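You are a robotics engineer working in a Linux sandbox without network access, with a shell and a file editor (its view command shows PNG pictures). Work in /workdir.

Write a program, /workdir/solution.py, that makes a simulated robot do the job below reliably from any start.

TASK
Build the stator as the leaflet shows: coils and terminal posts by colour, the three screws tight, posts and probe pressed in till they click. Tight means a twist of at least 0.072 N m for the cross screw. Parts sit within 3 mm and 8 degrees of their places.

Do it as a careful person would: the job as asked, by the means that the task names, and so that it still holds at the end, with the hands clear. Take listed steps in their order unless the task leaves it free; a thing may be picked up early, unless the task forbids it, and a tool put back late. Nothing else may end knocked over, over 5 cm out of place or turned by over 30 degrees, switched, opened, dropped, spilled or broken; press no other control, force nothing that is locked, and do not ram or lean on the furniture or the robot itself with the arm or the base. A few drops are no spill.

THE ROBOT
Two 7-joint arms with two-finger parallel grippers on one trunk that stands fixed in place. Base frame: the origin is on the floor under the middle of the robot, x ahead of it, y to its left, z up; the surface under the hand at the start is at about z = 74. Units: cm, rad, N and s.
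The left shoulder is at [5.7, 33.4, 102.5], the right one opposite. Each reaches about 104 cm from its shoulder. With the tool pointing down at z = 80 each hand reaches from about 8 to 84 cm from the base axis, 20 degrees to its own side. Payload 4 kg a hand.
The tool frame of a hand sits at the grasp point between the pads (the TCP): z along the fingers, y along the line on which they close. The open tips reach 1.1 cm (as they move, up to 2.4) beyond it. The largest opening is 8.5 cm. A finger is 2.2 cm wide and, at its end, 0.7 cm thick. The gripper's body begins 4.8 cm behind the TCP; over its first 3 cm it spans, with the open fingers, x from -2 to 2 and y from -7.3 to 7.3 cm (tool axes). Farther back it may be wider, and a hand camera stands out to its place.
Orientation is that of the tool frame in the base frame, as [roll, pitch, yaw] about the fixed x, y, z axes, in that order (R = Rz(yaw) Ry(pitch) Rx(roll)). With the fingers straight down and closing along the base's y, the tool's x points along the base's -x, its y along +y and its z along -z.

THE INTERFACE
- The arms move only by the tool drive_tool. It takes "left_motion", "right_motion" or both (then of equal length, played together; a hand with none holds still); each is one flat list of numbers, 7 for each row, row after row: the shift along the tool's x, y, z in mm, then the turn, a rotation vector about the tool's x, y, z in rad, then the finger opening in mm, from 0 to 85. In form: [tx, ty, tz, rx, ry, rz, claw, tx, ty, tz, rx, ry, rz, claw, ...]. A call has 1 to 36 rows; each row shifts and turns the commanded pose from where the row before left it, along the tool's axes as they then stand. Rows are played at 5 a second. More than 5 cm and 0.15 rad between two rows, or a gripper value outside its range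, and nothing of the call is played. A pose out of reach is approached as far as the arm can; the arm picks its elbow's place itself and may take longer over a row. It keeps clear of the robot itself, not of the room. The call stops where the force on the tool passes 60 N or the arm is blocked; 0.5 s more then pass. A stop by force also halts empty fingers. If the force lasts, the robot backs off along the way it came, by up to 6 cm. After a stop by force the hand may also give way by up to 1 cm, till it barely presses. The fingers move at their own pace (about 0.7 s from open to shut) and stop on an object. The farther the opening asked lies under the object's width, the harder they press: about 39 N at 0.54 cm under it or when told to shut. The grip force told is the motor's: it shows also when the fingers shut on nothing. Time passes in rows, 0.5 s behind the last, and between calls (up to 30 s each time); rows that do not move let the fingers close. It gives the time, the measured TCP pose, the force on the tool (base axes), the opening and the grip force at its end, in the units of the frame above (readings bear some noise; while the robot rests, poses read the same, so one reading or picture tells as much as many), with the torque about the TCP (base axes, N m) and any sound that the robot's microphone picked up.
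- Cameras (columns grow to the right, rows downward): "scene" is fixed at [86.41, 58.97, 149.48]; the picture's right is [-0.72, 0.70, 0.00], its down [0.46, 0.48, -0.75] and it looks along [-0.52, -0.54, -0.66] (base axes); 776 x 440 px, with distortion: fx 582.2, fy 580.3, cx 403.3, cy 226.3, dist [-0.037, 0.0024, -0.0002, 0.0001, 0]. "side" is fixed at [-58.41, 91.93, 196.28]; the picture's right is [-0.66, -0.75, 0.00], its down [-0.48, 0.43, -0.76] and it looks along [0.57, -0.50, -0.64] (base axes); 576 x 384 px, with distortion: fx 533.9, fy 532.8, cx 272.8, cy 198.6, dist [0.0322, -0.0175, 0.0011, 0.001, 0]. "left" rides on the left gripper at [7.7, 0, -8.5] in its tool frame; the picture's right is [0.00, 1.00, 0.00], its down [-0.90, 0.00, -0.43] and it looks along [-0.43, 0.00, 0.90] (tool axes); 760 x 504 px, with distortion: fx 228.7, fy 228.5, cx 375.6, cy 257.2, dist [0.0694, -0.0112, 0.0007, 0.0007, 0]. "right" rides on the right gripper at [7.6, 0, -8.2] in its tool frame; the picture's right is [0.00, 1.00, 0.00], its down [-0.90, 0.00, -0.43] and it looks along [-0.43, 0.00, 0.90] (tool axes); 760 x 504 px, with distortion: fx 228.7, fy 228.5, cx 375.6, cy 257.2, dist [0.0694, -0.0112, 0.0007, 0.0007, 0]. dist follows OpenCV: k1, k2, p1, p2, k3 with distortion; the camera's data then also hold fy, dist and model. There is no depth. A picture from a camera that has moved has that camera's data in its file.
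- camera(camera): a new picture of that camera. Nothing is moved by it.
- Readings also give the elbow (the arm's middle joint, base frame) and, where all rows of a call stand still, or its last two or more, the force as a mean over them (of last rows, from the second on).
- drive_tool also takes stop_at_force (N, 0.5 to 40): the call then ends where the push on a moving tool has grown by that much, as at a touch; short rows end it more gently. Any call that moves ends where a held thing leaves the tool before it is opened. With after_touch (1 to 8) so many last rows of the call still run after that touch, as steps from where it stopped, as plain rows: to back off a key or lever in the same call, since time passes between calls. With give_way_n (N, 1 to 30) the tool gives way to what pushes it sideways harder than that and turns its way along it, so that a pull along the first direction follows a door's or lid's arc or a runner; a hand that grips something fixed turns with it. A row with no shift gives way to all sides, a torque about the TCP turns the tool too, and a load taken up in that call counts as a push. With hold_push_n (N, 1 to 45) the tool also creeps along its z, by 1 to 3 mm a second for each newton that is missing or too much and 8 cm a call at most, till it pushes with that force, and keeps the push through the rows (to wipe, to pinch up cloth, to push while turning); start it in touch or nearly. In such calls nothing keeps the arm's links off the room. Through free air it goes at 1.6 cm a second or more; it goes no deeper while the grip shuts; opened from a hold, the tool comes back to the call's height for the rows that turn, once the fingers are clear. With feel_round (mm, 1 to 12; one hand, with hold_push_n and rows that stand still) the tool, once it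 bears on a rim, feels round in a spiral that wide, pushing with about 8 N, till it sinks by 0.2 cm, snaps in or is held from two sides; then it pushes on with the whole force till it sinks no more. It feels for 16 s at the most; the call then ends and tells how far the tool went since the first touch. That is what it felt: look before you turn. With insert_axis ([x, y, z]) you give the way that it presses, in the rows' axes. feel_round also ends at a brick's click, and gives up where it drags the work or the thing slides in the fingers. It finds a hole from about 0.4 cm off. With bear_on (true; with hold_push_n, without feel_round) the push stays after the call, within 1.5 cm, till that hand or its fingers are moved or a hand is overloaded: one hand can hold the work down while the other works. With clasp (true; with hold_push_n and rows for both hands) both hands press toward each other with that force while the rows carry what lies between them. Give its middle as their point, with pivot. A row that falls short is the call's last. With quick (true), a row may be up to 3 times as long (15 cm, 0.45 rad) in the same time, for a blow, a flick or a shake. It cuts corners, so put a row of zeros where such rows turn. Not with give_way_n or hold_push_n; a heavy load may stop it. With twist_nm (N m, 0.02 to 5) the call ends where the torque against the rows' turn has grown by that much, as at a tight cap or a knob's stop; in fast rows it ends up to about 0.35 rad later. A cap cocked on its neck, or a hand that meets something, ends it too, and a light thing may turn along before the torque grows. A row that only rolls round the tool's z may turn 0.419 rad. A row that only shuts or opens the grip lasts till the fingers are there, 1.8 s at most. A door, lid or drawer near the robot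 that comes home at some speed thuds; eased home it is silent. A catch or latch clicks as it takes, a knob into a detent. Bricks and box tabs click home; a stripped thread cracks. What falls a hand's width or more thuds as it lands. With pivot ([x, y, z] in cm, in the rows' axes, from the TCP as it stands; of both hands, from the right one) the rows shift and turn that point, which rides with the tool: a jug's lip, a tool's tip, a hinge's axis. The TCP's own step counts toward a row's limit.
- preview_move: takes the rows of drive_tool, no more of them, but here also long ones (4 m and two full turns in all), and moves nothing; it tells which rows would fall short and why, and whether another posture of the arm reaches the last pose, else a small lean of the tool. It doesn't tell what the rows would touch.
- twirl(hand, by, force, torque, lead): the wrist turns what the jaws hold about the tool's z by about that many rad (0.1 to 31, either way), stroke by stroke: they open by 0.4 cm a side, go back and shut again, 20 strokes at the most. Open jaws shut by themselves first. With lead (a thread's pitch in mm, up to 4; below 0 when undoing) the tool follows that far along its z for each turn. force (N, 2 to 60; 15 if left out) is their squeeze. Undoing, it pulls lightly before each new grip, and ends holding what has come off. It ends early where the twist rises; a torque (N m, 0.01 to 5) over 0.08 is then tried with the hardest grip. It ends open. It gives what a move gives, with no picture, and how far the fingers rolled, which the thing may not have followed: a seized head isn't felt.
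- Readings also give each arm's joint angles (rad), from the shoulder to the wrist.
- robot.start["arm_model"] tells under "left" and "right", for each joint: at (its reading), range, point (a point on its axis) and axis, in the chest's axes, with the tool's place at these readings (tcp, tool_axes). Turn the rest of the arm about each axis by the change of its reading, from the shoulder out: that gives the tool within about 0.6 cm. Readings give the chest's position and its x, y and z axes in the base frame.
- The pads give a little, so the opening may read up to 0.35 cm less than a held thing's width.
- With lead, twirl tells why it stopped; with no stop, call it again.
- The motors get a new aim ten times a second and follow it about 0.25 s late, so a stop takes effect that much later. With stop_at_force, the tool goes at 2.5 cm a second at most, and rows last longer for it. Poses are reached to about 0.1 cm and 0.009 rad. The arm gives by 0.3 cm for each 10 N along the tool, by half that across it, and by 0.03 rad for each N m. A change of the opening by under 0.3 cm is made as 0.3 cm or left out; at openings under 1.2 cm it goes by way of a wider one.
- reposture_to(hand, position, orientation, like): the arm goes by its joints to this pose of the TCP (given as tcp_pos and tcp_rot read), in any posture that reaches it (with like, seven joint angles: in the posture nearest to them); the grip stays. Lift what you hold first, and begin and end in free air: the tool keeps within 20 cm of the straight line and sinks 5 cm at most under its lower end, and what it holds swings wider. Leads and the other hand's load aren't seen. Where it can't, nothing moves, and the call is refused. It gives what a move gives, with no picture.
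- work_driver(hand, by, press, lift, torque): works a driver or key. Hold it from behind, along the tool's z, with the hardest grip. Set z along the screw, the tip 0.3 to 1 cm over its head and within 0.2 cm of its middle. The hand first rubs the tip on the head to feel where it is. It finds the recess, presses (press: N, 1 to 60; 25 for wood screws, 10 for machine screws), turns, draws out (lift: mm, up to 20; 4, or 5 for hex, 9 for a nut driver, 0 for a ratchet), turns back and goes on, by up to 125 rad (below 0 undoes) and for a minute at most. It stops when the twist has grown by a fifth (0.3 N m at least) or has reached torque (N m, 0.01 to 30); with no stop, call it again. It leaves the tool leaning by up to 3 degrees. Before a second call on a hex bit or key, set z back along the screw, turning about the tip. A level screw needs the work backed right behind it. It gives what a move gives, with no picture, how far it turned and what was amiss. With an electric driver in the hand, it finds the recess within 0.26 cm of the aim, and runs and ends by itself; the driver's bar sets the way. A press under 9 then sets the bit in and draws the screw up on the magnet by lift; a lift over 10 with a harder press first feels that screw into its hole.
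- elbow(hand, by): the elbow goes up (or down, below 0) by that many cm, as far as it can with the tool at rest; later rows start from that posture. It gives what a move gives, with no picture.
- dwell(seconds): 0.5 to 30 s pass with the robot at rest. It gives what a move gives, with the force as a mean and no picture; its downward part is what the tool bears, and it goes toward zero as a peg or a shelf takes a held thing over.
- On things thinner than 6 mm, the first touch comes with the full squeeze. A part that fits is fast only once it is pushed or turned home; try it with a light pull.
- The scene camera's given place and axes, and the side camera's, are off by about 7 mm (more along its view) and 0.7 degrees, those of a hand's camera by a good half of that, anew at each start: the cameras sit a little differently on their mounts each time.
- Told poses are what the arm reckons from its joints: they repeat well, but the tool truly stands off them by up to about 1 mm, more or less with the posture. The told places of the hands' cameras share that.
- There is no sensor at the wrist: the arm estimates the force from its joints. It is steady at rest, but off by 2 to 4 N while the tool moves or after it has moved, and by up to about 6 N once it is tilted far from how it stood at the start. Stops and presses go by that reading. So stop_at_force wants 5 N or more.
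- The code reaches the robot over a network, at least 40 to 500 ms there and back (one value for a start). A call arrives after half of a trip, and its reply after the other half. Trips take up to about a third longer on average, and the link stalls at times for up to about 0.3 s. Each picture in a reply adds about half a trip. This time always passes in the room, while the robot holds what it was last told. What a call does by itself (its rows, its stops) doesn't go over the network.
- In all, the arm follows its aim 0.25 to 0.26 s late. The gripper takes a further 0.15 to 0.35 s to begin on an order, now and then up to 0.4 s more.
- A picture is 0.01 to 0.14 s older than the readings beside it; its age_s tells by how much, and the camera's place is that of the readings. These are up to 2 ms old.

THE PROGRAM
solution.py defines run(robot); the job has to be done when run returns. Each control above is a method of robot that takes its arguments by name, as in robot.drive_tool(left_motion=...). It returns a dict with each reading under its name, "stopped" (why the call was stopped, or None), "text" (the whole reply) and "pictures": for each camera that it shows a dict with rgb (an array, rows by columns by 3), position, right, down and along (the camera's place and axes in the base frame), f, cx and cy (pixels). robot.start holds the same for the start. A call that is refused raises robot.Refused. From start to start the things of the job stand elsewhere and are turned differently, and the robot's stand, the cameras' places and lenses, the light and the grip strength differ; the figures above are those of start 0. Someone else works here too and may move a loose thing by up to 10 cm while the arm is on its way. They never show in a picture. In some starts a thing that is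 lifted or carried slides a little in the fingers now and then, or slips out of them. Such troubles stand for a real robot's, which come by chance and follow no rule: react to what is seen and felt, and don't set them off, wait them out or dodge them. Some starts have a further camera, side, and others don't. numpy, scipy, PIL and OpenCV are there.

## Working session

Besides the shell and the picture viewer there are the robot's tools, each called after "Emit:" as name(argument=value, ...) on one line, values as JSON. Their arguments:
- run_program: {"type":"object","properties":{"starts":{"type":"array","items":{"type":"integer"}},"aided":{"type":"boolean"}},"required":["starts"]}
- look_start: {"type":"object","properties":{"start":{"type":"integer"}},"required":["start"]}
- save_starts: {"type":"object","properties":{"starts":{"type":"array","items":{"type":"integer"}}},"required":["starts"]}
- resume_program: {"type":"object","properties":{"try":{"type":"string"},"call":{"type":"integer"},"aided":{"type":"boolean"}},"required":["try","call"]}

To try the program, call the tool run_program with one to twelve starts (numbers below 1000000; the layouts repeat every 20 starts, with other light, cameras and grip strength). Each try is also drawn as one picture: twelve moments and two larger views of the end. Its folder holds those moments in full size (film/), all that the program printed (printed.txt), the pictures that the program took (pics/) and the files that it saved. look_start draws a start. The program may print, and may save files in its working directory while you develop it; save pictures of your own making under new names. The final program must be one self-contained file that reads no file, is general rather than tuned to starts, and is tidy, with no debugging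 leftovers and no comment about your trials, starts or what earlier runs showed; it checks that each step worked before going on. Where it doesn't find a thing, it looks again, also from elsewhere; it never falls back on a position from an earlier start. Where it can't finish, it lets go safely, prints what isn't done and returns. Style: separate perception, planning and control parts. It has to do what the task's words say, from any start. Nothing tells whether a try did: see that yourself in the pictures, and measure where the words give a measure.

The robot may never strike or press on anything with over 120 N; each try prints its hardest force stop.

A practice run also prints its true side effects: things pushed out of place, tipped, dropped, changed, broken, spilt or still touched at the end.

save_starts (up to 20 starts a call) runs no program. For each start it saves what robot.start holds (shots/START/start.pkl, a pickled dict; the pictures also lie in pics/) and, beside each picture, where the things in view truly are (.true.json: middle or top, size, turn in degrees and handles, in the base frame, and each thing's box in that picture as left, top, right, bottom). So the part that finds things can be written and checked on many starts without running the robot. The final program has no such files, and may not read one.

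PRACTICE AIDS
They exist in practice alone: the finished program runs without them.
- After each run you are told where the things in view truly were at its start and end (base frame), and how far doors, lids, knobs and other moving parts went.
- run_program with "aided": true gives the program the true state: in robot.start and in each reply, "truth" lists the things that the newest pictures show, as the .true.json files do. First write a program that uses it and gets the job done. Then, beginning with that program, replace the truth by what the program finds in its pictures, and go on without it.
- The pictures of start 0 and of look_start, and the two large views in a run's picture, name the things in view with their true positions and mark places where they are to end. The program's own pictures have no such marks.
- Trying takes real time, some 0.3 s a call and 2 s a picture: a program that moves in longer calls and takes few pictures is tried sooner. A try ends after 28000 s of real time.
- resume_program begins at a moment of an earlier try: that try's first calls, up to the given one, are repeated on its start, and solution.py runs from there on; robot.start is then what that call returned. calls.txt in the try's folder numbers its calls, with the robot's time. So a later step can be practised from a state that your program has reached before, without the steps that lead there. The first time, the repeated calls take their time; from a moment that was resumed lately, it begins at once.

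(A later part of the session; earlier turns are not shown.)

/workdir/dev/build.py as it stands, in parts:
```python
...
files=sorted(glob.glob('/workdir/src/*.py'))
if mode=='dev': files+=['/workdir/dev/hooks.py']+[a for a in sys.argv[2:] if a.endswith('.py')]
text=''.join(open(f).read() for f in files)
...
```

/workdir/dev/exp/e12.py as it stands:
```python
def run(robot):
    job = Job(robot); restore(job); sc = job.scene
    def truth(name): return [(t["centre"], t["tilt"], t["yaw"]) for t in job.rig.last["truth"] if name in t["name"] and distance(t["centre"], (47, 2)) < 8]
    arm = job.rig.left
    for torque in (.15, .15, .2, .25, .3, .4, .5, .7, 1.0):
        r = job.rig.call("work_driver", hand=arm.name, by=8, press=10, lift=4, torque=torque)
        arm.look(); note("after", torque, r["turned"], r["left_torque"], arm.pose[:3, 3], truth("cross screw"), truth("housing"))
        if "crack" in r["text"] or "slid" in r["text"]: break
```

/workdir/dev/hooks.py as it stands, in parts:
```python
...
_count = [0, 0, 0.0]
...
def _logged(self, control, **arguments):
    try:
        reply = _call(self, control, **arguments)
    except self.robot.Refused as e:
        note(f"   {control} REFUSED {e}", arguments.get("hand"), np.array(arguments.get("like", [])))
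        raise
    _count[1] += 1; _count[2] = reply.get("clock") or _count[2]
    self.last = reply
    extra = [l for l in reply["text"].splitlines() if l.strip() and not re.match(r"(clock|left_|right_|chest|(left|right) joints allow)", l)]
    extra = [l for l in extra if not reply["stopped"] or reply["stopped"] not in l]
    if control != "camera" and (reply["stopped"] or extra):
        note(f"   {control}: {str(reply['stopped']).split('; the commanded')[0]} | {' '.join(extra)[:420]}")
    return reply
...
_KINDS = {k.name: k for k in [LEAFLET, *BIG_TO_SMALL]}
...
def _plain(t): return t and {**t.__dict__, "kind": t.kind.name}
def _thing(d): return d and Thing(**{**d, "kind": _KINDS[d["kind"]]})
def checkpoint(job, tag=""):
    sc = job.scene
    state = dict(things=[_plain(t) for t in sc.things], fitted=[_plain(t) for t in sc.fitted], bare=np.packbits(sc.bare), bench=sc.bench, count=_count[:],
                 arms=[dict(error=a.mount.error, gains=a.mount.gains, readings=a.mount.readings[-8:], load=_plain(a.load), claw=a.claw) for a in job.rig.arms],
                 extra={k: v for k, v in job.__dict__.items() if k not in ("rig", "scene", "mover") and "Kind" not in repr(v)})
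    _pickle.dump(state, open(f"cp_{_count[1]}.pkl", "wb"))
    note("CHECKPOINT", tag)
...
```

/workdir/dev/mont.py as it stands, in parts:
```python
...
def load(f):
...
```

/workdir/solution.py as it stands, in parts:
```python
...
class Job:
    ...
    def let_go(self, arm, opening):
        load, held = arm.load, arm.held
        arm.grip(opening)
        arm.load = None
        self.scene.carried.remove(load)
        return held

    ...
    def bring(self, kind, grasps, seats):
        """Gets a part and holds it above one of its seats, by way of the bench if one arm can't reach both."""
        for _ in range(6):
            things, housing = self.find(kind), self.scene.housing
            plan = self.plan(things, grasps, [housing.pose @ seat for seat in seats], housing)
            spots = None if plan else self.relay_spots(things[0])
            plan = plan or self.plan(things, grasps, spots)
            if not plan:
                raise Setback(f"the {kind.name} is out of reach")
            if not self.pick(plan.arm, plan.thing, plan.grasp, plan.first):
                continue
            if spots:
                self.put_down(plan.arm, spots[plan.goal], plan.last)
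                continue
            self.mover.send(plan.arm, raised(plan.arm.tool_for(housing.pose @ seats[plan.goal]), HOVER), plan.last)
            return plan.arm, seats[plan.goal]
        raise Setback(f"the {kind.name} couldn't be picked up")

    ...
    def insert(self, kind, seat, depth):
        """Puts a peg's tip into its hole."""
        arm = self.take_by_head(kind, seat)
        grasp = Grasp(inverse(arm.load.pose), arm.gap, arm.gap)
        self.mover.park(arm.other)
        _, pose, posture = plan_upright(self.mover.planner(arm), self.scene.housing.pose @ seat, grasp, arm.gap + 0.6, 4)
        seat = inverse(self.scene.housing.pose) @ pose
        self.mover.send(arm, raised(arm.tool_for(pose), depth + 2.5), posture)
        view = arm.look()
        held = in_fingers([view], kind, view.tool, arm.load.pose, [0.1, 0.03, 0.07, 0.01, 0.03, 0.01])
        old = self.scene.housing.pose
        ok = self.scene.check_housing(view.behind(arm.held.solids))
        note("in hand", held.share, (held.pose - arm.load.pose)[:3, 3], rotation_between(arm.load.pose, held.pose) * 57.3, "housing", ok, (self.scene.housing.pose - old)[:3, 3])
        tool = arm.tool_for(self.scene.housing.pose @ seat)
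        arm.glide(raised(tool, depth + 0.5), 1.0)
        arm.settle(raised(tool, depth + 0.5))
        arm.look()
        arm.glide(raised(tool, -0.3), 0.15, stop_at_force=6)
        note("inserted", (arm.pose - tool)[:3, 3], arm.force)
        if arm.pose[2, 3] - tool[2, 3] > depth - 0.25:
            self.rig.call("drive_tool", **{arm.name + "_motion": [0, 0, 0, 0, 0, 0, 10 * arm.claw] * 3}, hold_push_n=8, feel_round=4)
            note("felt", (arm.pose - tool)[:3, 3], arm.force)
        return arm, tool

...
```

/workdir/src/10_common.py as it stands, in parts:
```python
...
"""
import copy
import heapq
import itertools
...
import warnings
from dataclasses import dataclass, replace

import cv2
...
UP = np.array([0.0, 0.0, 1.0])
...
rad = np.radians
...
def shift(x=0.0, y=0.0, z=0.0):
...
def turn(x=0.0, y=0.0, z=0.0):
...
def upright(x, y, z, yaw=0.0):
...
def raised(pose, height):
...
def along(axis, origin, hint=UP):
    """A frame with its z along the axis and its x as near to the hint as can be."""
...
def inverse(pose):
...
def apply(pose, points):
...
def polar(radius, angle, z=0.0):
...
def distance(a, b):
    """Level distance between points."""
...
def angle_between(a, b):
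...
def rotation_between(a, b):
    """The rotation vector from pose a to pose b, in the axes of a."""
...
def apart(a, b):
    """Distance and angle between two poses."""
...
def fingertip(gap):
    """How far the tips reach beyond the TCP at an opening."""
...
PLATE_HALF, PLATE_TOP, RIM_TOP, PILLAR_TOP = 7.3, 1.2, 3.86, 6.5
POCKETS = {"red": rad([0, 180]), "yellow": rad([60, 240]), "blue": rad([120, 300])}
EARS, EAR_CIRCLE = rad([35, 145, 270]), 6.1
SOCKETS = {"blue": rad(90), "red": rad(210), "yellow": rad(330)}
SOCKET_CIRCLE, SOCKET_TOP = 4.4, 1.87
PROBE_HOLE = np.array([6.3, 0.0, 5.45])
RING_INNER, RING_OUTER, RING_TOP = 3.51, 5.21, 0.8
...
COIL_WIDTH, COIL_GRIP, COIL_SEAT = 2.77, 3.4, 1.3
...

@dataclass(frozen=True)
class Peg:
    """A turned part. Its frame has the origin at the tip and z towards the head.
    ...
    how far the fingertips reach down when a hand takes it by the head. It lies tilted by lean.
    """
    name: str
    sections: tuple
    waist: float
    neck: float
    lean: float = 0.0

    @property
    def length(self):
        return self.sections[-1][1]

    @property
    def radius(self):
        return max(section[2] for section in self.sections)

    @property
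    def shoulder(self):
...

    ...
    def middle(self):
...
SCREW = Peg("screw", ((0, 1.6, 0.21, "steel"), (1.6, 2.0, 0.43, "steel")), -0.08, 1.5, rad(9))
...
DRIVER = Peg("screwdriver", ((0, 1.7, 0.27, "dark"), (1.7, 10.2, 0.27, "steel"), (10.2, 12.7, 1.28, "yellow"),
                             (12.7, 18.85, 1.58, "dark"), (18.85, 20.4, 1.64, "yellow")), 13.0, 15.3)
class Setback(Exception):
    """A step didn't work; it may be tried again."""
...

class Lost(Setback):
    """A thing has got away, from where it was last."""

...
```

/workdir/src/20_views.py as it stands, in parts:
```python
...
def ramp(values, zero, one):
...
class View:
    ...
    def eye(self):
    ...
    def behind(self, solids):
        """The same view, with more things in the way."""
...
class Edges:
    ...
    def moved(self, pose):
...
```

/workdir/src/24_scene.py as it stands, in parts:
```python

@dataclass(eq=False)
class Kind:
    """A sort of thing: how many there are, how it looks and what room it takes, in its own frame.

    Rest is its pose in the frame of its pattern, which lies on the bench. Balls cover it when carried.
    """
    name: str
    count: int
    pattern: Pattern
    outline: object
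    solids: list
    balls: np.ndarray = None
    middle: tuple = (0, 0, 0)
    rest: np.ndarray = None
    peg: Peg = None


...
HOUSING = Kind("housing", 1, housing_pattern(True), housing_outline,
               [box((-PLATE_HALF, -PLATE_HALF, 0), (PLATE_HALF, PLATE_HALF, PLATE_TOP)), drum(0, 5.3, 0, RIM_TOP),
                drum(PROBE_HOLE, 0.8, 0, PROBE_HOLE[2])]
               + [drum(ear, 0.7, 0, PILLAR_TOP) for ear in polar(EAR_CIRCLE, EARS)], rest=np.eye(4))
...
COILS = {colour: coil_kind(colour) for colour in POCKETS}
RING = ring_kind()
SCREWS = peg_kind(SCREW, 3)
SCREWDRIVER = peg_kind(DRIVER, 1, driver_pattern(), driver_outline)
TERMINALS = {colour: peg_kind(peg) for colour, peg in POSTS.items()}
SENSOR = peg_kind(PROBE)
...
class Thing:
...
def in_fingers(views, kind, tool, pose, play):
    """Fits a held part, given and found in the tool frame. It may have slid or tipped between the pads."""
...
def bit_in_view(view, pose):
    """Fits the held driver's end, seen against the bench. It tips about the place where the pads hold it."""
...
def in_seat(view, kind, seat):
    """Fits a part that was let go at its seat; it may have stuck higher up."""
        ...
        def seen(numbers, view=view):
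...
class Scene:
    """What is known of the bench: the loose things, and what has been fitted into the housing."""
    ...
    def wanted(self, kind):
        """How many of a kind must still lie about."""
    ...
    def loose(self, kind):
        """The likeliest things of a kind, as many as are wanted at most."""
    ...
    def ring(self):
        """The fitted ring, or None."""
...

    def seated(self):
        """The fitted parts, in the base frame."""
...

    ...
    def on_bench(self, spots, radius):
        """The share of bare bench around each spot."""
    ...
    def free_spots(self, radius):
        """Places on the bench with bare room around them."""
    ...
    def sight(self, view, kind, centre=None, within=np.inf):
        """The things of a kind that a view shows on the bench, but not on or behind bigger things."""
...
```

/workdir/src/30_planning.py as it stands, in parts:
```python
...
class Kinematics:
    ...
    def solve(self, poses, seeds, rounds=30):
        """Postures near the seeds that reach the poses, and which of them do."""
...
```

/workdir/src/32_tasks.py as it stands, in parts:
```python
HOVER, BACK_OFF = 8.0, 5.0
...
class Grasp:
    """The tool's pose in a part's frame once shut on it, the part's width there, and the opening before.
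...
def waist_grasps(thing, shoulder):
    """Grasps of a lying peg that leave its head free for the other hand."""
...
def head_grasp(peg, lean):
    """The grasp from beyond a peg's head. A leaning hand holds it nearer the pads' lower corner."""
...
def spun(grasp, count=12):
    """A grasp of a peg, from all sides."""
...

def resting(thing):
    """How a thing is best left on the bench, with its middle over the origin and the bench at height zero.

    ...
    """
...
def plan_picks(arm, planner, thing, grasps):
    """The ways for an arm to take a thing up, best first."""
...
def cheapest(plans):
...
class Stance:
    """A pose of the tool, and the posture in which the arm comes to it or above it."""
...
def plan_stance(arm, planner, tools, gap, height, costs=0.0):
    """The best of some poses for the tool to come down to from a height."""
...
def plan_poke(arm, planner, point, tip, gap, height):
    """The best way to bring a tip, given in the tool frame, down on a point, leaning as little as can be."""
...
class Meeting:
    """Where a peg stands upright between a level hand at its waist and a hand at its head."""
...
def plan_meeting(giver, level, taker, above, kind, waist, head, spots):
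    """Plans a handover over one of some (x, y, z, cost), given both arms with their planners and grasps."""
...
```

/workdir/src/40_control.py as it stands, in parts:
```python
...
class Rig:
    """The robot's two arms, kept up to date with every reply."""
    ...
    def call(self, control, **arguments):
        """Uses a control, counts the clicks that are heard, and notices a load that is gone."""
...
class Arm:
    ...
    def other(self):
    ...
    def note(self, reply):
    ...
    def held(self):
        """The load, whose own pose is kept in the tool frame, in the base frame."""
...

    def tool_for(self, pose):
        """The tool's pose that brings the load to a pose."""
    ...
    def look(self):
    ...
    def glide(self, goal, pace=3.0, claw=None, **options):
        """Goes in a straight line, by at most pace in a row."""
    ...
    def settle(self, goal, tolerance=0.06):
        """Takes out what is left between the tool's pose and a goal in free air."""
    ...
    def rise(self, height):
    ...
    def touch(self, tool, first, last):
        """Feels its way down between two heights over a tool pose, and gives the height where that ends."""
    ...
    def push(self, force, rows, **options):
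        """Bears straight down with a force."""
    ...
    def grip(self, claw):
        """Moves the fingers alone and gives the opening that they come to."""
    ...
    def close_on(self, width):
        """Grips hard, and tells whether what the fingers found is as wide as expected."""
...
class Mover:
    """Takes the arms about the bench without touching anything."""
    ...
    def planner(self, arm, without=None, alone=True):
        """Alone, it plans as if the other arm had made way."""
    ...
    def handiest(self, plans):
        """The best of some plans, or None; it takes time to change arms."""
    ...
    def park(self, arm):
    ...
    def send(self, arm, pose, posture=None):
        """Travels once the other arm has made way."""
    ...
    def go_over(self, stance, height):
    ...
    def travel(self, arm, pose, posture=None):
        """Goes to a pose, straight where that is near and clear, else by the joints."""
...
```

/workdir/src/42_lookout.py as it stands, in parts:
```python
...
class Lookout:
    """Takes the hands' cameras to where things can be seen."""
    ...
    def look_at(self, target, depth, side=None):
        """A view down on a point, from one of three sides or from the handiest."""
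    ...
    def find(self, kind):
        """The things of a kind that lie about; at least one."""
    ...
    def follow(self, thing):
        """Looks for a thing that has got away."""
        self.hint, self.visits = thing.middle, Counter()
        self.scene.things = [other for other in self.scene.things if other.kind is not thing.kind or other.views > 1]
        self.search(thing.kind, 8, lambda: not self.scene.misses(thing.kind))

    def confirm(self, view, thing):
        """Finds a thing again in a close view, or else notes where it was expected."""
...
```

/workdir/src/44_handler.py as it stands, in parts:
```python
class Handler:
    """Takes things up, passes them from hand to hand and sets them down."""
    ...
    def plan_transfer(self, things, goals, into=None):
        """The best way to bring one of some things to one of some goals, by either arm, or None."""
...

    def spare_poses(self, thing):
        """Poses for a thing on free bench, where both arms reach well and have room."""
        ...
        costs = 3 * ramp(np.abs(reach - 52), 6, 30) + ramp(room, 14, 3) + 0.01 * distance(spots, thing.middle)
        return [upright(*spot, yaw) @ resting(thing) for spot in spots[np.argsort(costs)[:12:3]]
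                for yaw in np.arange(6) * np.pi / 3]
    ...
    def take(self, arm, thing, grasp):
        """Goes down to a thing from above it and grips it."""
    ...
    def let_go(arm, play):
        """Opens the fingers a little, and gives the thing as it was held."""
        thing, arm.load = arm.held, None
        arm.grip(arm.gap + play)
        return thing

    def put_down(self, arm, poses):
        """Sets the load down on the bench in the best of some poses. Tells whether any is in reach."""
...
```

```bash
cd /workdir
wc -l src/*; tail -20 src/44_handler.py; grep -n "Missing\|Counter" src/*.py | head
```

```text
   247 src/10_common.py
   351 src/20_views.py
   233 src/22_shapes.py
   379 src/24_scene.py
   246 src/30_planning.py
   220 src/32_tasks.py
   208 src/40_control.py
    81 src/42_lookout.py
   103 src/44_handler.py
   298 src/50_job.py
  2366 total
        thing = self.let_go(arm, 1.1)
        arm.rise(HOVER)
        if thing.kind.peg and thing.stands:
            raise Lost(thing)
        self.scene.things.append(Thing(thing.kind, stance.tool @ inverse(arm.pose) @ raised(thing.pose, HOVER), views=4))
        return True

    def set_aside(self, arm):
        """Lays the load down on free bench."""
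        if not self.put_down(arm, self.spare_poses(arm.held)):
            raise Setback(f"there is no room for the {arm.load.kind.name}")

    def restage(self, things):
        """Moves one of some things to where both hands can get at it."""
        plan = cheapest(self.plan_transfer([thing], self.spare_poses(thing)) for thing in things)
        if not plan:
            self.lookout.confirm(self.lookout.look_at(things[0].middle, 10), things[0])
            raise Setback(f"no hand can get at the {things[0].kind.name}")
        if self.pick(plan):
            self.set_aside(plan.arm)
src/42_lookout.py:11:        self.hint, self.visits = None, Counter()
src/42_lookout.py:67:            raise Missing(f"no {kind.name} is to be seen")
src/42_lookout.py:72:        self.hint, self.visits = thing.middle, Counter()
```

```bash
cd /workdir; python - <<'E'
p='src/10_common.py'; s=open(p).read()
s=s.replace("from dataclasses import dataclass, replace\n","from collections import Counter\nfrom dataclasses import dataclass, replace\nfrom functools import partial\n")
s=s.replace('''class Lost(Setback):''','''class Missing(Setback):
    """A thing isn't anywhere to be seen."""


class Lost(Setback):''')
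open(p,'w').write(s)

p='src/24_scene.py'; s=open(p).read()
s=s.replace('''@dataclass(eq=False)
class Thing:''','''@dataclass(eq=False)
class Hole:
    """Where a peg goes: the place of its tip, in the frame of ring or housing, and how deep that lies."""
    kind: Kind
    tip: np.ndarray
    depth: float
    in_ring: bool = True


SCREW_HOLES = [Hole(SCREWS, polar(EAR_CIRCLE, angle, -0.3), RING_TOP + 0.3) for angle in EARS]
CLICK_HOLES = [Hole(TERMINALS[colour], polar(SOCKET_CIRCLE, angle, SOCKET_TOP - 0.9), 0.9)
               for colour, angle in SOCKETS.items()] + [Hole(SENSOR, PROBE_HOLE - 2.4 * UP, 2.4, False)]


@dataclass(eq=False)
class Thing:''')
s=s.replace('''    def seated(self):''','''    def seat(self, hole):
        """The pose of a peg in its hole."""
        return self.housing.pose @ (self.ring.pose if hole.in_ring else np.eye(4)) @ shift(*hole.tip)

    def seated(self):''')
open(p,'w').write(s)

p='src/32_tasks.py'; s=open(p).read()
old=s[s.index("def resting(thing):"):s.index("@dataclass\nclass Transfer:")]
new='''def resting(kind, by_head):
    """How a thing is best left on the bench, with its middle over the origin and the bench at height zero.

    A peg that is held by its head is left aslant on its tip, to lie down.
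    """
    pose = shift(z=0.1) @ turn(y=0.3) if by_head else kind.rest
    return shift(*apply(pose, kind.middle) * [-1, -1, 0]) @ pose


'''
s=s.replace(old,new); open(p,'w').write(s)

p='src/42_lookout.py'; s=open(p).read()
s=s.replace('''        self.scene.things = [other for other in self.scene.things if other.kind is not thing.kind or other.views > 1]
''','''        others = self.scene.loose(thing.kind)[:self.scene.wanted(thing.kind) - 1]
        self.scene.things = [other for other in self.scene.things if other.kind is not thing.kind] + others
''')
s+='''
    def review_housing(self):
        """Looks at the housing from above, once more if it has been moved."""
        for depth in (16, 12):
            if not self.scene.check_housing(self.look_at(self.scene.housing.middle + 4 * UP, depth)):
                break
'''
open(p,'w').write(s)

p='src/44_handler.py'; s=open(p).read()
s=s.replace("def spare_poses(self, thing):","def spare_poses(self, thing, by_head):")
s=s.replace("@ resting(thing) for spot","@ resting(thing.kind, by_head) for spot")
old=s[s.index("        thing = self.let_go(arm, 1.1)"):]
new='''        thing, by_head = Thing(arm.load.kind, stance.tool @ arm.load.pose, views=4), arm.holds_head
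        self.let_go(arm, 1.1)
        arm.rise(HOVER)
        if by_head:
            self.lookout.follow(thing)
        else:
            self.scene.things.append(thing)
        return True

    def set_aside(self, arm):
        """Lays the load down on free bench."""
        if arm.load.kind is SCREWDRIVER and arm.holds_head:
            arm = self.pass_back(arm)
        if not self.put_down(arm, self.spare_poses(arm.held, arm.holds_head)):
            raise Setback(f"there is no room for the {arm.load.kind.name}")

    def restage(self, things):
        """Moves one of some things to where both hands can get at it."""
        plan = cheapest(self.plan_transfer([thing], self.spare_poses(thing, thing.kind.peg and thing.stands))
                        for thing in things)
        if not plan:
            self.lookout.confirm(self.lookout.look_at(things[0].middle, 10), things[0])
            raise Setback(f"no hand can get at the {things[0].kind.name}")
        if self.pick(plan):
            self.set_aside(plan.arm)

    def free_hands(self):
        """Draws the hands up out of whatever they were at, and empties them."""
        for arm in self.rig.arms:
            if arm.pose[2, 2] < -0.5 and arm.pose[2, 3] < 103:
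                arm.rise(4)
        for arm in self.rig.arms:
            if arm.load:
                self.set_aside(arm)

    def take_by_head(self, kind, holds):
        """Gets a peg into a hand by one of some (arm, head grasp), and gives that arm.

        A lying peg is stood up by the other hand; one that lies awkwardly is first laid elsewhere.
        """
        if not holds:
            raise Setback(f"no hand reaches the place for the {kind.name}")
        bearable = min(head.cost for _, head in holds) + 3
        for _ in range(8):
            things = self.lookout.find(kind)
            options = [(pick, head) for thing in things for arm, head in holds
                       for pick in self.plan_first_grip(thing, arm, head)[:1]]
            plan, head = min(options, key=lambda option: option[0].cost, default=(None, None))
            if not plan or plan.cost > bearable:
                self.restage(things)
                bearable = np.inf
            elif self.pick(plan):
                return plan.arm if plan.thing.stands else self.pass_on(plan.arm, head)
        raise Setback(f"the {kind.name} couldn't be picked up")

    def plan_first_grip(self, thing, arm, head):
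        """The picks by which a peg can come into a head grasp of an arm."""
        if thing.stands:
            return plan_picks(arm, self.mover.planner(arm, thing), thing, spun(head))
        grasps = [replace(grasp, cost=grasp.cost + head.cost)
                  for grasp in waist_grasps(thing, arm.other.kinematics.shoulder)]
        return plan_picks(arm.other, self.mover.planner(arm.other, thing), thing, grasps)

    def meeting_spots(self):
        """Places in the air, with a cost for being high, near the housing or off the bench."""
        spots = np.array([(x, y, self.scene.bench + z) for x in (32, 41, 50) for y in (-22, -11, 0, 11, 22)
                          for z in (11, 16, 21)])
        risk = ramp(distance(spots, self.scene.housing.middle), 20, 10) + ramp(self.scene.on_bench(spots, 9), 0.8, 0.3)
        return np.c_[spots, 1.5 * risk + 0.04 * (spots[:, 2] - self.scene.bench)]

    def pass_on(self, giver, head):
        """Stands a peg up and lets the other hand take it by the head. Gives that arm."""
        taker, kind = giver.other, giver.load.kind
        waist = Grasp(inverse(giver.load.pose), giver.gap, giver.gap + 1.4)
        meeting = self.meeting = plan_meeting(giver, self.mover.planner(giver), taker, self.mover.planner(taker),
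                                              kind, waist, head, self.meeting_spots())
        if not meeting:
            raise Setback("the hands find no place to meet")
        self.mover.go_over(meeting.level, 0)
        taker.grip(head.opening)
        self.mover.travel(taker, raised(meeting.above.tool, HOVER), meeting.above.posture)
        if kind is not SCREWDRIVER:
            self.lookout.check_load(giver)
        self.hand_over(giver, taker, head, giver.held.pose @ inverse(meeting.pose) @ meeting.above.tool)
        return taker

    def pass_back(self, giver):
        """Undoes the last handover. Gives the arm that then holds the peg by its waist."""
        taker, meeting = giver.other, self.meeting
        self.mover.send(giver, giver.tool_for(meeting.pose), meeting.above.posture)
        giver.settle(giver.tool_for(meeting.pose))
        taker.grip(meeting.waist.opening)
        waiting = meeting.level.tool @ shift(z=-BACK_OFF)
        self.mover.travel(taker, waiting, taker.kinematics.solve(waiting, meeting.level.posture)[0][0])
        self.hand_over(giver, taker, meeting.waist, meeting.level.tool)
        return taker

    def hand_over(self, giver, taker, grasp, tool):
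        """The taker, which waits short of a tool pose, goes there and takes the giver's load by a grasp."""
        waiting = taker.pose
        taker.glide(tool @ shift(z=-BACK_OFF), 1.5)
        met = taker.glide(tool, 0.6, stop_at_force=7)["stopped"]
        if not met:
            taker.settle(tool)
        pose = inverse(taker.pose) @ giver.held.pose
        if met or not taker.close_on(grasp.width):
            note("HANDOVER FAILED", met, taker.gap)
            taker.grip(grasp.opening)
            taker.glide(waiting, 1.5)
            raise Setback("the handover failed")
        note("taker gap", taker.gap, taker.force, giver.force)
        pose[1, 3] = 0
        back_off = HOVER if giver.holds_head else BACK_OFF
        taker.load = Thing(giver.load.kind, pose)
        self.let_go(giver, 1.2)
        giver.glide(giver.pose @ shift(z=-back_off), 1.5)
'''
s=s.replace(old,new)
s=s.replace('''        """Opens the fingers a little, and gives the thing as it was held."""
        thing, arm.load = arm.held, None
        arm.grip(arm.gap + play)
        return thing
''','''        arm.load = None
        arm.grip(arm.gap + play)
''')
open(p,'w').write(s)

p='src/40_control.py'; s=open(p).read()
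s=s.replace('''    def tool_for(self, pose):''','''    @property
    def holds_head(self):
        return self.load.kind.peg is not None and self.load.pose[2, 2] < -0.8

    def tool_for(self, pose):''')
open(p,'w').write(s)

p='src/42_lookout.py'; s=open(p).read()
s+='''
    def check_load(self, arm):
        """Sees how the load sits in the fingers, and gives the view past it."""
        view, kind = arm.look(), arm.load.kind
        play = [0.05, 0.02, 0.04, 0.01, 0.01, 0.01] if kind.peg else [0.12, 0.05, 0.05, 0.01, 0.02, 0.01]
        found = in_fingers([view], kind, view.tool, arm.load.pose, play)
        note("in hand", kind.name, round(found.share, 2), apply(found.pose, kind.middle) - arm.load.middle, rotation_between(arm.load.pose, found.pose) * 57.3)
        if not kind.peg and found.share < 0.35:
            raise Setback(f"the {kind.name} sits badly in the fingers")
        arm.load.pose = found.pose
        note_truth(self.rig, arm.held)
        return view.behind(arm.held.solids)

    def check_housing(self, view):
        old = self.scene.housing.pose
        if self.scene.check_housing(view):
            raise Setback("the housing has been moved")
        note("housing", (self.scene.housing.pose - old)[:3, 3], self.scene.ring and self.scene.ring.pose[:2, 3])
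'''
open(p,'w').write(s)
E
cat > src/50_job.py <<'E'


# ======================================================================================
# The job
# ======================================================================================

TRIES = 8
PRESS_FORCES = (20, 28, 36, 45)
TIGHT, THREAD_TURN, THREAD_LENGTH = 0.15, 38.0, 0.5


def nudge(count):
    """Nothing at the first try, then small shifts to all sides."""
    return shift(*polar(0.13 * min(count, 1), 2.4 * count))


class Job:
    """The leaflet's steps. Each can be begun anew after a setback."""

    def __init__(self, robot):
        self.rig, self.scene = Rig(robot), Scene()
        self.mover = Mover(self.rig, self.scene)
        self.lookout = Lookout(self.mover)
        self.handler = Handler(self.lookout)
        self.pegs, self.clicks_before, self.turned = {}, {}, Counter()

    def steps(self):
        steps = [("finding the parts", self.lookout.survey)]
        steps += [(f"{colour} coil {k}", partial(self.fit_coil, colour)) for colour in POCKETS for k in (1, 2)]
        steps.append(("ring", self.fit_ring))
        steps += [(f"screw {k}", partial(self.fit_screw, hole)) for k, hole in enumerate(SCREW_HOLES, 1)]
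        steps += [(f"tightening screw {k}", partial(self.tighten, hole)) for k, hole in enumerate(SCREW_HOLES, 1)]
        steps.append(("putting the screwdriver back", self.put_back_driver))
        return steps + [(hole.kind.name, partial(self.fit_till_click, hole)) for hole in CLICK_HOLES]

    def attempt(self, name, work):
        """Tells whether a step gets done within its tries."""
        for _ in range(TRIES):
            try:
                work()
                return True
            except Setback as setback:
                print(f"{name}: {setback}")
                note("SETBACK", name, setback)
                self.recover(setback)
                if isinstance(setback, Missing):
                    break
        return False

    def recover(self, setback):
        """Empties the hands and looks at what may have changed."""
        lost = None
        for _ in range(4):
            lost = setback.thing if isinstance(setback, Lost) else lost
            try:
                self.handler.free_hands()
                if lost:
                    self.lookout.follow(lost)
                if self.scene.loose(HOUSING):
                    self.lookout.review_housing()
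                return
            except Setback as another:
                note("SETBACK in recovery", another)
                setback = another

    def finish(self):
        """Lets go of what is still held, low over the bench if there's no better way, and clears the hands."""
        for arm in self.rig.arms:
            with contextlib.suppress(Setback):
                if arm.load:
                    arm.glide(raised(arm.pose, self.scene.bench - arm.pose[2, 3]), 0.5, stop_at_force=6)
                    self.handler.let_go(arm, 1.5)
                    arm.rise(HOVER)
        for arm in self.rig.arms:
            with contextlib.suppress(Setback):
                self.mover.park(arm)

    # ---- Coils and ring ----

    def fit_coil(self, colour):
        seats = [upright(0, 0, COIL_SEAT, angle) for angle in POCKETS[colour]]
        free = [seat for seat in seats if not any(np.allclose(seat, part.pose) for part in self.scene.fitted)]
        self.set_in(COILS[colour], free, self.lower_coil)

    def fit_ring(self):
        self.set_in(RING, [shift(z=PILLAR_TOP)], self.lower_ring)

    def bring(self, kind, seats):
        """Holds a part above one of its seats. One that has toppled or is out of the way is set up anew first."""
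        for _ in range(8):
            things, housing = self.lookout.find(kind), self.scene.housing
            goals = [housing.pose @ seat for seat in seats]
            plan = self.handler.plan_transfer([thing for thing in things if thing.stands], goals, housing)
            if not plan:
                self.handler.restage(things)
            elif self.handler.pick(plan):
                self.mover.send(plan.arm, raised(plan.arm.tool_for(goals[plan.goal]), HOVER), plan.last)
                return plan
        raise Setback(f"the {kind.name} couldn't be picked up")

    def set_in(self, kind, seats, lower):
        """Lowers a part into a seat and sees that it lies there; if not, it is lifted and tried again."""
        plan = self.bring(kind, seats)
        arm, seat = plan.arm, seats[plan.goal]
        for count in range(7):
            self.lookout.check_housing(self.lookout.check_load(arm))
            pose = self.scene.housing.pose @ seat
            above = raised(arm.tool_for(pose), HOVER)
            if lower(arm, pose @ nudge(count)):
                self.handler.let_go(arm, 0.5)
                arm.glide(raised(arm.pose, above[2, 3] - arm.pose[2, 3]), 2.0)
                found = self.lookout.check_seat(arm, kind, seat)
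                if found is None:
                    self.scene.fitted.append(Thing(kind, seat))
                    return
                arm.grip(plan.grasp.width + 0.7)
                self.handler.take(arm, Thing(kind, found), replace(plan.grasp, opening=plan.grasp.width + 0.7))
            arm.rise(above[2, 3] - arm.pose[2, 3])
        raise Setback(f"the {kind.name} won't go into its place")

    @staticmethod
    def lower_coil(arm, pose):
        """Tells whether it gets into its pocket. A fingertip may meet the next coil; then it falls the last bit."""
        entry, tool = arm.tool_for(pose @ shift(x=-0.1)), arm.tool_for(pose @ shift(x=0.03))
        arm.glide(raised(entry, HOVER - 1))
        arm.settle(raised(entry, HOVER - 1))
        arm.glide(raised(entry, 1.75), 0.5, stop_at_force=8)
        note("entered", (arm.pose - entry)[:3, 3], arm.force)
        if arm.pose[2, 3] - tool[2, 3] > 2.05:
            return False
        arm.glide(raised(tool, 1.7), 0.3, stop_at_force=8)
        arm.glide(raised(tool, -0.3), 0.3, stop_at_force=7)
        note("lowered", (arm.pose - tool)[:3, 3], arm.force)
        return True

    @staticmethod
    def lower_ring(arm, pose):
        """Tells whether it gets down over the coils' pins."""
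        height = arm.touch(arm.tool_for(pose), 1.5, -0.3)
        note("lowered", (arm.pose - arm.tool_for(pose))[:3, 3], arm.force)
        return height < 0.5

    # ---- Screws, posts and probe ----

    def insert(self, hole):
        """Stands a peg in its hole."""
        peg, hover, holds = hole.kind.peg, hole.depth + 2.5, []
        for arm, lean in itertools.product(self.rig.arms, rad([0, 8, -8, 16, -16])):
            head = head_grasp(peg, lean)
            tools = [self.scene.seat(hole) @ grasp.tool for grasp in spun(head)]
            cost = head.cost + plan_stance(arm, self.mover.planner(arm), tools, head.width + 0.6, hover).cost
            holds += [(arm, replace(head, cost=cost))] if np.isfinite(cost) else []
        arm = self.handler.take_by_head(hole.kind, holds)
        tools = [self.scene.seat(hole) @ grasp.tool for grasp in spun(Grasp(inverse(arm.load.pose), 0, 0), 24)]
        self.mover.go_over(plan_stance(arm, self.mover.planner(arm), tools, arm.gap + 0.6, hover), hover)
        self.clicks_before[hole] = self.rig.clicks
        for count in range(4):
            self.lookout.check_housing(self.lookout.check_load(arm))
            seat = self.scene.seat(hole) @ nudge(count)
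            tool = arm.tool_for(along(UP, seat[:3, 3], arm.held.pose[:3, 0]))
            height = arm.touch(tool, hole.depth + 0.5, -0.3)
            note("inserted", (arm.pose - tool)[:3, 3], arm.force)
            if height > hole.depth - 0.4:
                arm.push(8, 3, feel_round=4)
                height = arm.pose[2, 3] - tool[2, 3]
                note("felt", (arm.pose - tool)[:3, 3], arm.force)
            if height < hole.depth - 0.4:
                self.pegs[hole] = Thing(hole.kind, inverse(self.scene.housing.pose) @ self.scene.seat(hole))
                self.scene.fitted.append(self.pegs[hole])
                self.handler.let_go(arm, 0.6)
                arm.rise(peg.length - peg.neck + 2.5)
                return
            arm.rise(hover - height)
        raise Setback(f"the {peg.name} won't go into its hole")

    def finger_on(self, hole):
        """Sets shut fingertips on the head of a peg, which is first put into its hole. Gives the arm."""
        if hole not in self.pegs:
            self.insert(hole)
        top, proud = apply(self.scene.seat(hole), hole.kind.peg.length * UP), 0.15
        stance = self.mover.handiest(plan_poke(arm, self.mover.planner(arm), top + proud * UP, fingertip(0) * UP, 0,
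                                               hole.depth + 1.5) for arm in self.rig.arms)
        self.mover.go_over(stance, hole.depth + 1.5)
        stance.arm.grip(0)
        height = stance.arm.touch(stance.tool, hole.depth + 0.3, -0.9) + proud
        note("head at", hole.kind.name, round(height, 2), stance.arm.force, round(stance.cost, 2))
        if height < -0.6:
            self.scene.fitted.remove(self.pegs.pop(hole))
            raise Lost(Thing(hole.kind, self.scene.seat(hole)))
        return stance.arm

    def fit_screw(self, hole):
        self.finger_on(hole).rise(4)

    def fit_till_click(self, hole):
        arm = self.finger_on(hole)
        for force in PRESS_FORCES:
            if self.rig.clicks == self.clicks_before[hole]:
                z = arm.pose[:3, 3]
                arm.push(force, 12, give_way_n=2)
                note("pushed", force, arm.pose[:3, 3] - z, arm.force)
        arm.rise(5)
        if self.rig.clicks == self.clicks_before[hole]:
            raise Setback(f"the {hole.kind.name} didn't click")

    # ---- The screwdriver ----

    def head_of(self, hole):
        """The top of a screw, as far as it has been driven."""
        sunk = THREAD_LENGTH * min(self.turned[hole] / THREAD_TURN, 1)
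        return apply(self.scene.seat(hole), (SCREW.length - sunk) * UP)

    def take_driver(self, holes):
        """Gets the driver into the hand that can hold it most upright over some screws."""
        head, holds = head_grasp(DRIVER, 0), []
        for arm in self.rig.arms:
            cost = max(plan_poke(arm, self.mover.planner(arm), self.head_of(hole), inverse(head.tool)[:3, 3],
                                 head.width, 2.5).cost for hole in holes)
            holds += [(arm, replace(head, cost=cost))] if np.isfinite(cost) else []
        return self.handler.take_by_head(SCREWDRIVER, holds)

    def gauge_driver(self, arm):
        """Finds the driver's tip: its depth by touching the bench, and its offset by sight."""
        spots = self.scene.free_spots(5)
        costs = distance(spots, arm.pose[:3, 3]) + 3 * np.maximum(distance(spots, arm.kinematics.shoulder) - 62, 0)
        for spot in spots[np.argsort(costs)[:60:12]]:
            stance = plan_poke(arm, self.mover.planner(arm), spot, arm.load.pose[:3, 3], arm.gap, 3)
            if np.isfinite(stance.cost):
                self.mover.go_over(stance, 3)
                height = arm.touch(stance.tool, 1.5, -1.5)
                arm.rise(3)
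                if abs(height) < 1.3:
                    arm.load.pose = shift(z=height) @ arm.load.pose
                found = bit_in_view(arm.look(), arm.load.pose)
                note("bit", round(height, 2), round(found.share, 2), found.pose[:3, 3])
                if abs(height) < 1.3 and found.share > 0.65:
                    arm.load.pose = found.pose
                    note_truth(self.rig, arm.held)
                    return
        raise Setback("the screwdriver's tip can't be made out")

    def set_driver_on(self, arm, hole):
        """Holds the driver's tip just over a screw's head."""
        tip = arm.load.pose[:3, 3]
        stance = plan_poke(arm, self.mover.planner(arm), self.head_of(hole), tip, arm.gap, 2.5)
        self.mover.go_over(stance, 2.5)
        self.lookout.check_housing(arm.look().behind(arm.held.solids))
        tool = shift(*(self.head_of(hole) + 0.6 * UP - apply(stance.tool, tip))) @ stance.tool
        arm.glide(tool, 1.0)
        arm.settle(tool)
        note("aim", arm.held.pose[:3, 3], "lean", round(np.degrees(angle_between(arm.pose[:3, 2], -UP)), 1), arm.joints)
        note_truth(self.rig, Thing(SCREWS, self.scene.seat(hole)))

    def drive_screw(self, arm, hole):
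        """Tells whether the screw has been run down and has twice in a row resisted the twist."""
        resisted = 0
        for _ in range(8):
            reply = self.rig.call("work_driver", hand=arm.name, by=60, press=10, lift=4, torque=TIGHT)
            self.turned[hole] += reply.get("turned") or 0
            resisted = resisted + 1 if "twist" in (reply["stopped"] or "") else 0
            if resisted == 2 or reply["stopped"] and not resisted:
                break
        arm.rise(3)
        return resisted == 2 and self.turned[hole] > 0.6 * THREAD_TURN

    def tighten(self, hole):
        holders = [arm for arm in self.rig.arms if arm.load]
        arm = holders[0] if holders else self.take_driver(SCREW_HOLES[SCREW_HOLES.index(hole):])
        for _ in range(4):
            self.gauge_driver(arm)
            self.set_driver_on(arm, hole)
            if self.drive_screw(arm, hole):
                return
        raise Setback("the screw doesn't get tight")

    def put_back_driver(self):
        home = Thing(SCREWDRIVER, self.handler.homes[SCREWDRIVER])
        for arm in [arm for arm in self.rig.arms if arm.load]:
            taker = self.handler.pass_back(arm)
            if not self.handler.put_down(taker, [home.pose]):
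                self.handler.set_aside(taker)
        for _ in range(6):
            driver = self.lookout.find(SCREWDRIVER)[0]
            if not self.lookout.confirm(self.lookout.look_at(driver.middle, 14), driver):
                continue
            length, angle = apart(driver.pose, home.pose)
            note("driver home", round(length, 2), round(angle, 2))
            if distance(driver.middle, home.middle) < 2.5 and angle < 0.25:
                return
            plan = self.handler.plan_transfer([driver], [home.pose])
            if not plan:
                self.handler.restage([driver])
            elif self.handler.pick(plan) and not self.handler.put_down(plan.arm, [home.pose]):
                self.handler.set_aside(plan.arm)
        raise Setback("the screwdriver isn't back in its place")


def run(robot):
    job = Job(robot)
    steps = job.steps()
    steps = restore(job, steps)
    while steps and job.attempt(*steps[0]):
        steps.pop(0)
        checkpoint(job, steps)
    job.finish()
    print("Not done: " + ", ".join(name for name, _ in steps) if steps else "The stator is built.")
E
python - <<'E'
p='/workdir/src/10_common.py'; s=open(p).read()
s=s.replace("import copy\n","import contextlib\nimport copy\n"); open(p,'w').write(s)
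p='/workdir/src/42_lookout.py'; s=open(p).read()
s+='''
    def check_seat(self, arm, kind, seat):
        """Looks at a part just let go at its seat. Gives None if it lies there, else the pose that it has."""
        for count in range(3):
            view = arm.look() if count == 0 else self.look_at(self.scene.housing.middle + 5 * UP, 10, count)
            self.check_housing(view)
            pose = self.scene.housing.pose @ seat
            found = in_seat(view, kind, pose)
            off = inverse(pose) @ found.pose
            note("seated", round(found.share, 2), apply(off, kind.middle) - kind.middle, rotation_between(pose, found.pose) * 57.3)
            note_truth(self.rig, Thing(kind, pose))
            if found.share > 0.5:
                lies = apply(off, kind.middle)[2] - kind.middle[2] < 0.4 and angle_between(off[:3, 2], UP) < 0.05
                return None if lies else found.pose
        raise Lost(Thing(kind, pose))
'''
open(p,'w').write(s)
p='/workdir/dev/hooks.py'; s=open(p).read()
s=s[:s.index("def checkpoint(job")]+'''_HOLES = SCREW_HOLES + CLICK_HOLES
def note_truth(rig, thing):
    ts = [t for t in rig.last.get("truth") or [] if thing.kind.name.split()[-1] in t["name"] and distance(t["centre"], thing.middle) < 3]
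    if ts:
        t = min(ts, key=lambda t: np.linalg.norm(t["centre"] - thing.middle))
        note("   truth", t["name"], np.array(t["centre"]) - thing.middle, "tilt", t["tilt"])
def checkpoint(job, steps=()):
    sc, h = job.scene, job.handler
    m = h.meeting and {**h.meeting.__dict__, **{k: {**getattr(h.meeting, k).__dict__} for k in ("waist", "level", "head", "above")}}
    for k in ("level", "above") if m else (): m[k]["arm"] = m[k]["arm"].name
    state = dict(things=[_plain(t) for t in sc.things], fitted=[_plain(t) for t in sc.fitted], bare=np.packbits(sc.bare), bench=sc.bench, count=_count[:],
                 arms=[dict(error=a.mount.error, gains=a.mount.gains, readings=a.mount.readings[-8:], load=_plain(a.load), claw=a.claw) for a in job.rig.arms],
                 left=len(steps), pegs={_HOLES.index(k): sc.fitted.index(v) for k, v in job.pegs.items()}, turned={_HOLES.index(k): v for k, v in job.turned.items()},
                 homes={k.name: v for k, v in h.homes.items()}, meeting=m)
    _pickle.dump(state, open(f"cp_{_count[1]}.pkl", "wb"))
    note("CHECKPOINT next:", steps[0][0] if steps else "-")
def restore(job, steps):
    if not _STATE: return steps
    import base64, zlib
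    state = _pickle.loads(zlib.decompress(base64.b64decode(_STATE))); sc = job.scene
    sc.things, sc.fitted = [[_thing(d) for d in state[k]] for k in ("things", "fitted")]
    sc.bare = np.unpackbits(state["bare"])[:sc.bare.size].reshape(sc.bare.shape).astype(bool); sc.bench = state["bench"]
    _count[1:] = state["count"][1:]
    for a, d in zip(job.rig.arms, state["arms"]):
        a.mount.error, a.mount.gains, a.mount.readings, a.load, a.claw = d["error"], d["gains"], d["readings"], _thing(d["load"]), d["claw"]
    job.pegs = {_HOLES[k]: sc.fitted[v] for k, v in state.get("pegs", {}).items()}
    job.turned.update({_HOLES[k]: v for k, v in state.get("turned", {}).items()})
    job.handler.homes = {_KINDS[k]: v for k, v in state.get("homes", {}).items()}
    m = state.get("meeting")
    if m:
        for k in ("level", "above"): m[k] = Stance(**{**m[k], "arm": getattr(job.rig, m[k]["arm"])})
        job.handler.meeting = Meeting(**{**m, "waist": Grasp(**m["waist"]), "head": Grasp(**m["head"])})
    return steps[len(steps) - state.get("left", len(steps) - len(sc.fitted) - 1):]
'''
s=s.replace("except self.robot.Refused as e:","except Refusal as e:")
s=s.replace('''        raise
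    _count[1] += 1''','''        raise
    except Lost as e:
        _count[1] += 1; note("   LOST in", control, e.thing.kind.name, e.thing.middle, [a.gap for a in self.arms])
        raise
    _count[1] += 1''')
open(p,'w').write(s)
E
python dev/build.py dev
```

```text
2610 lines
```

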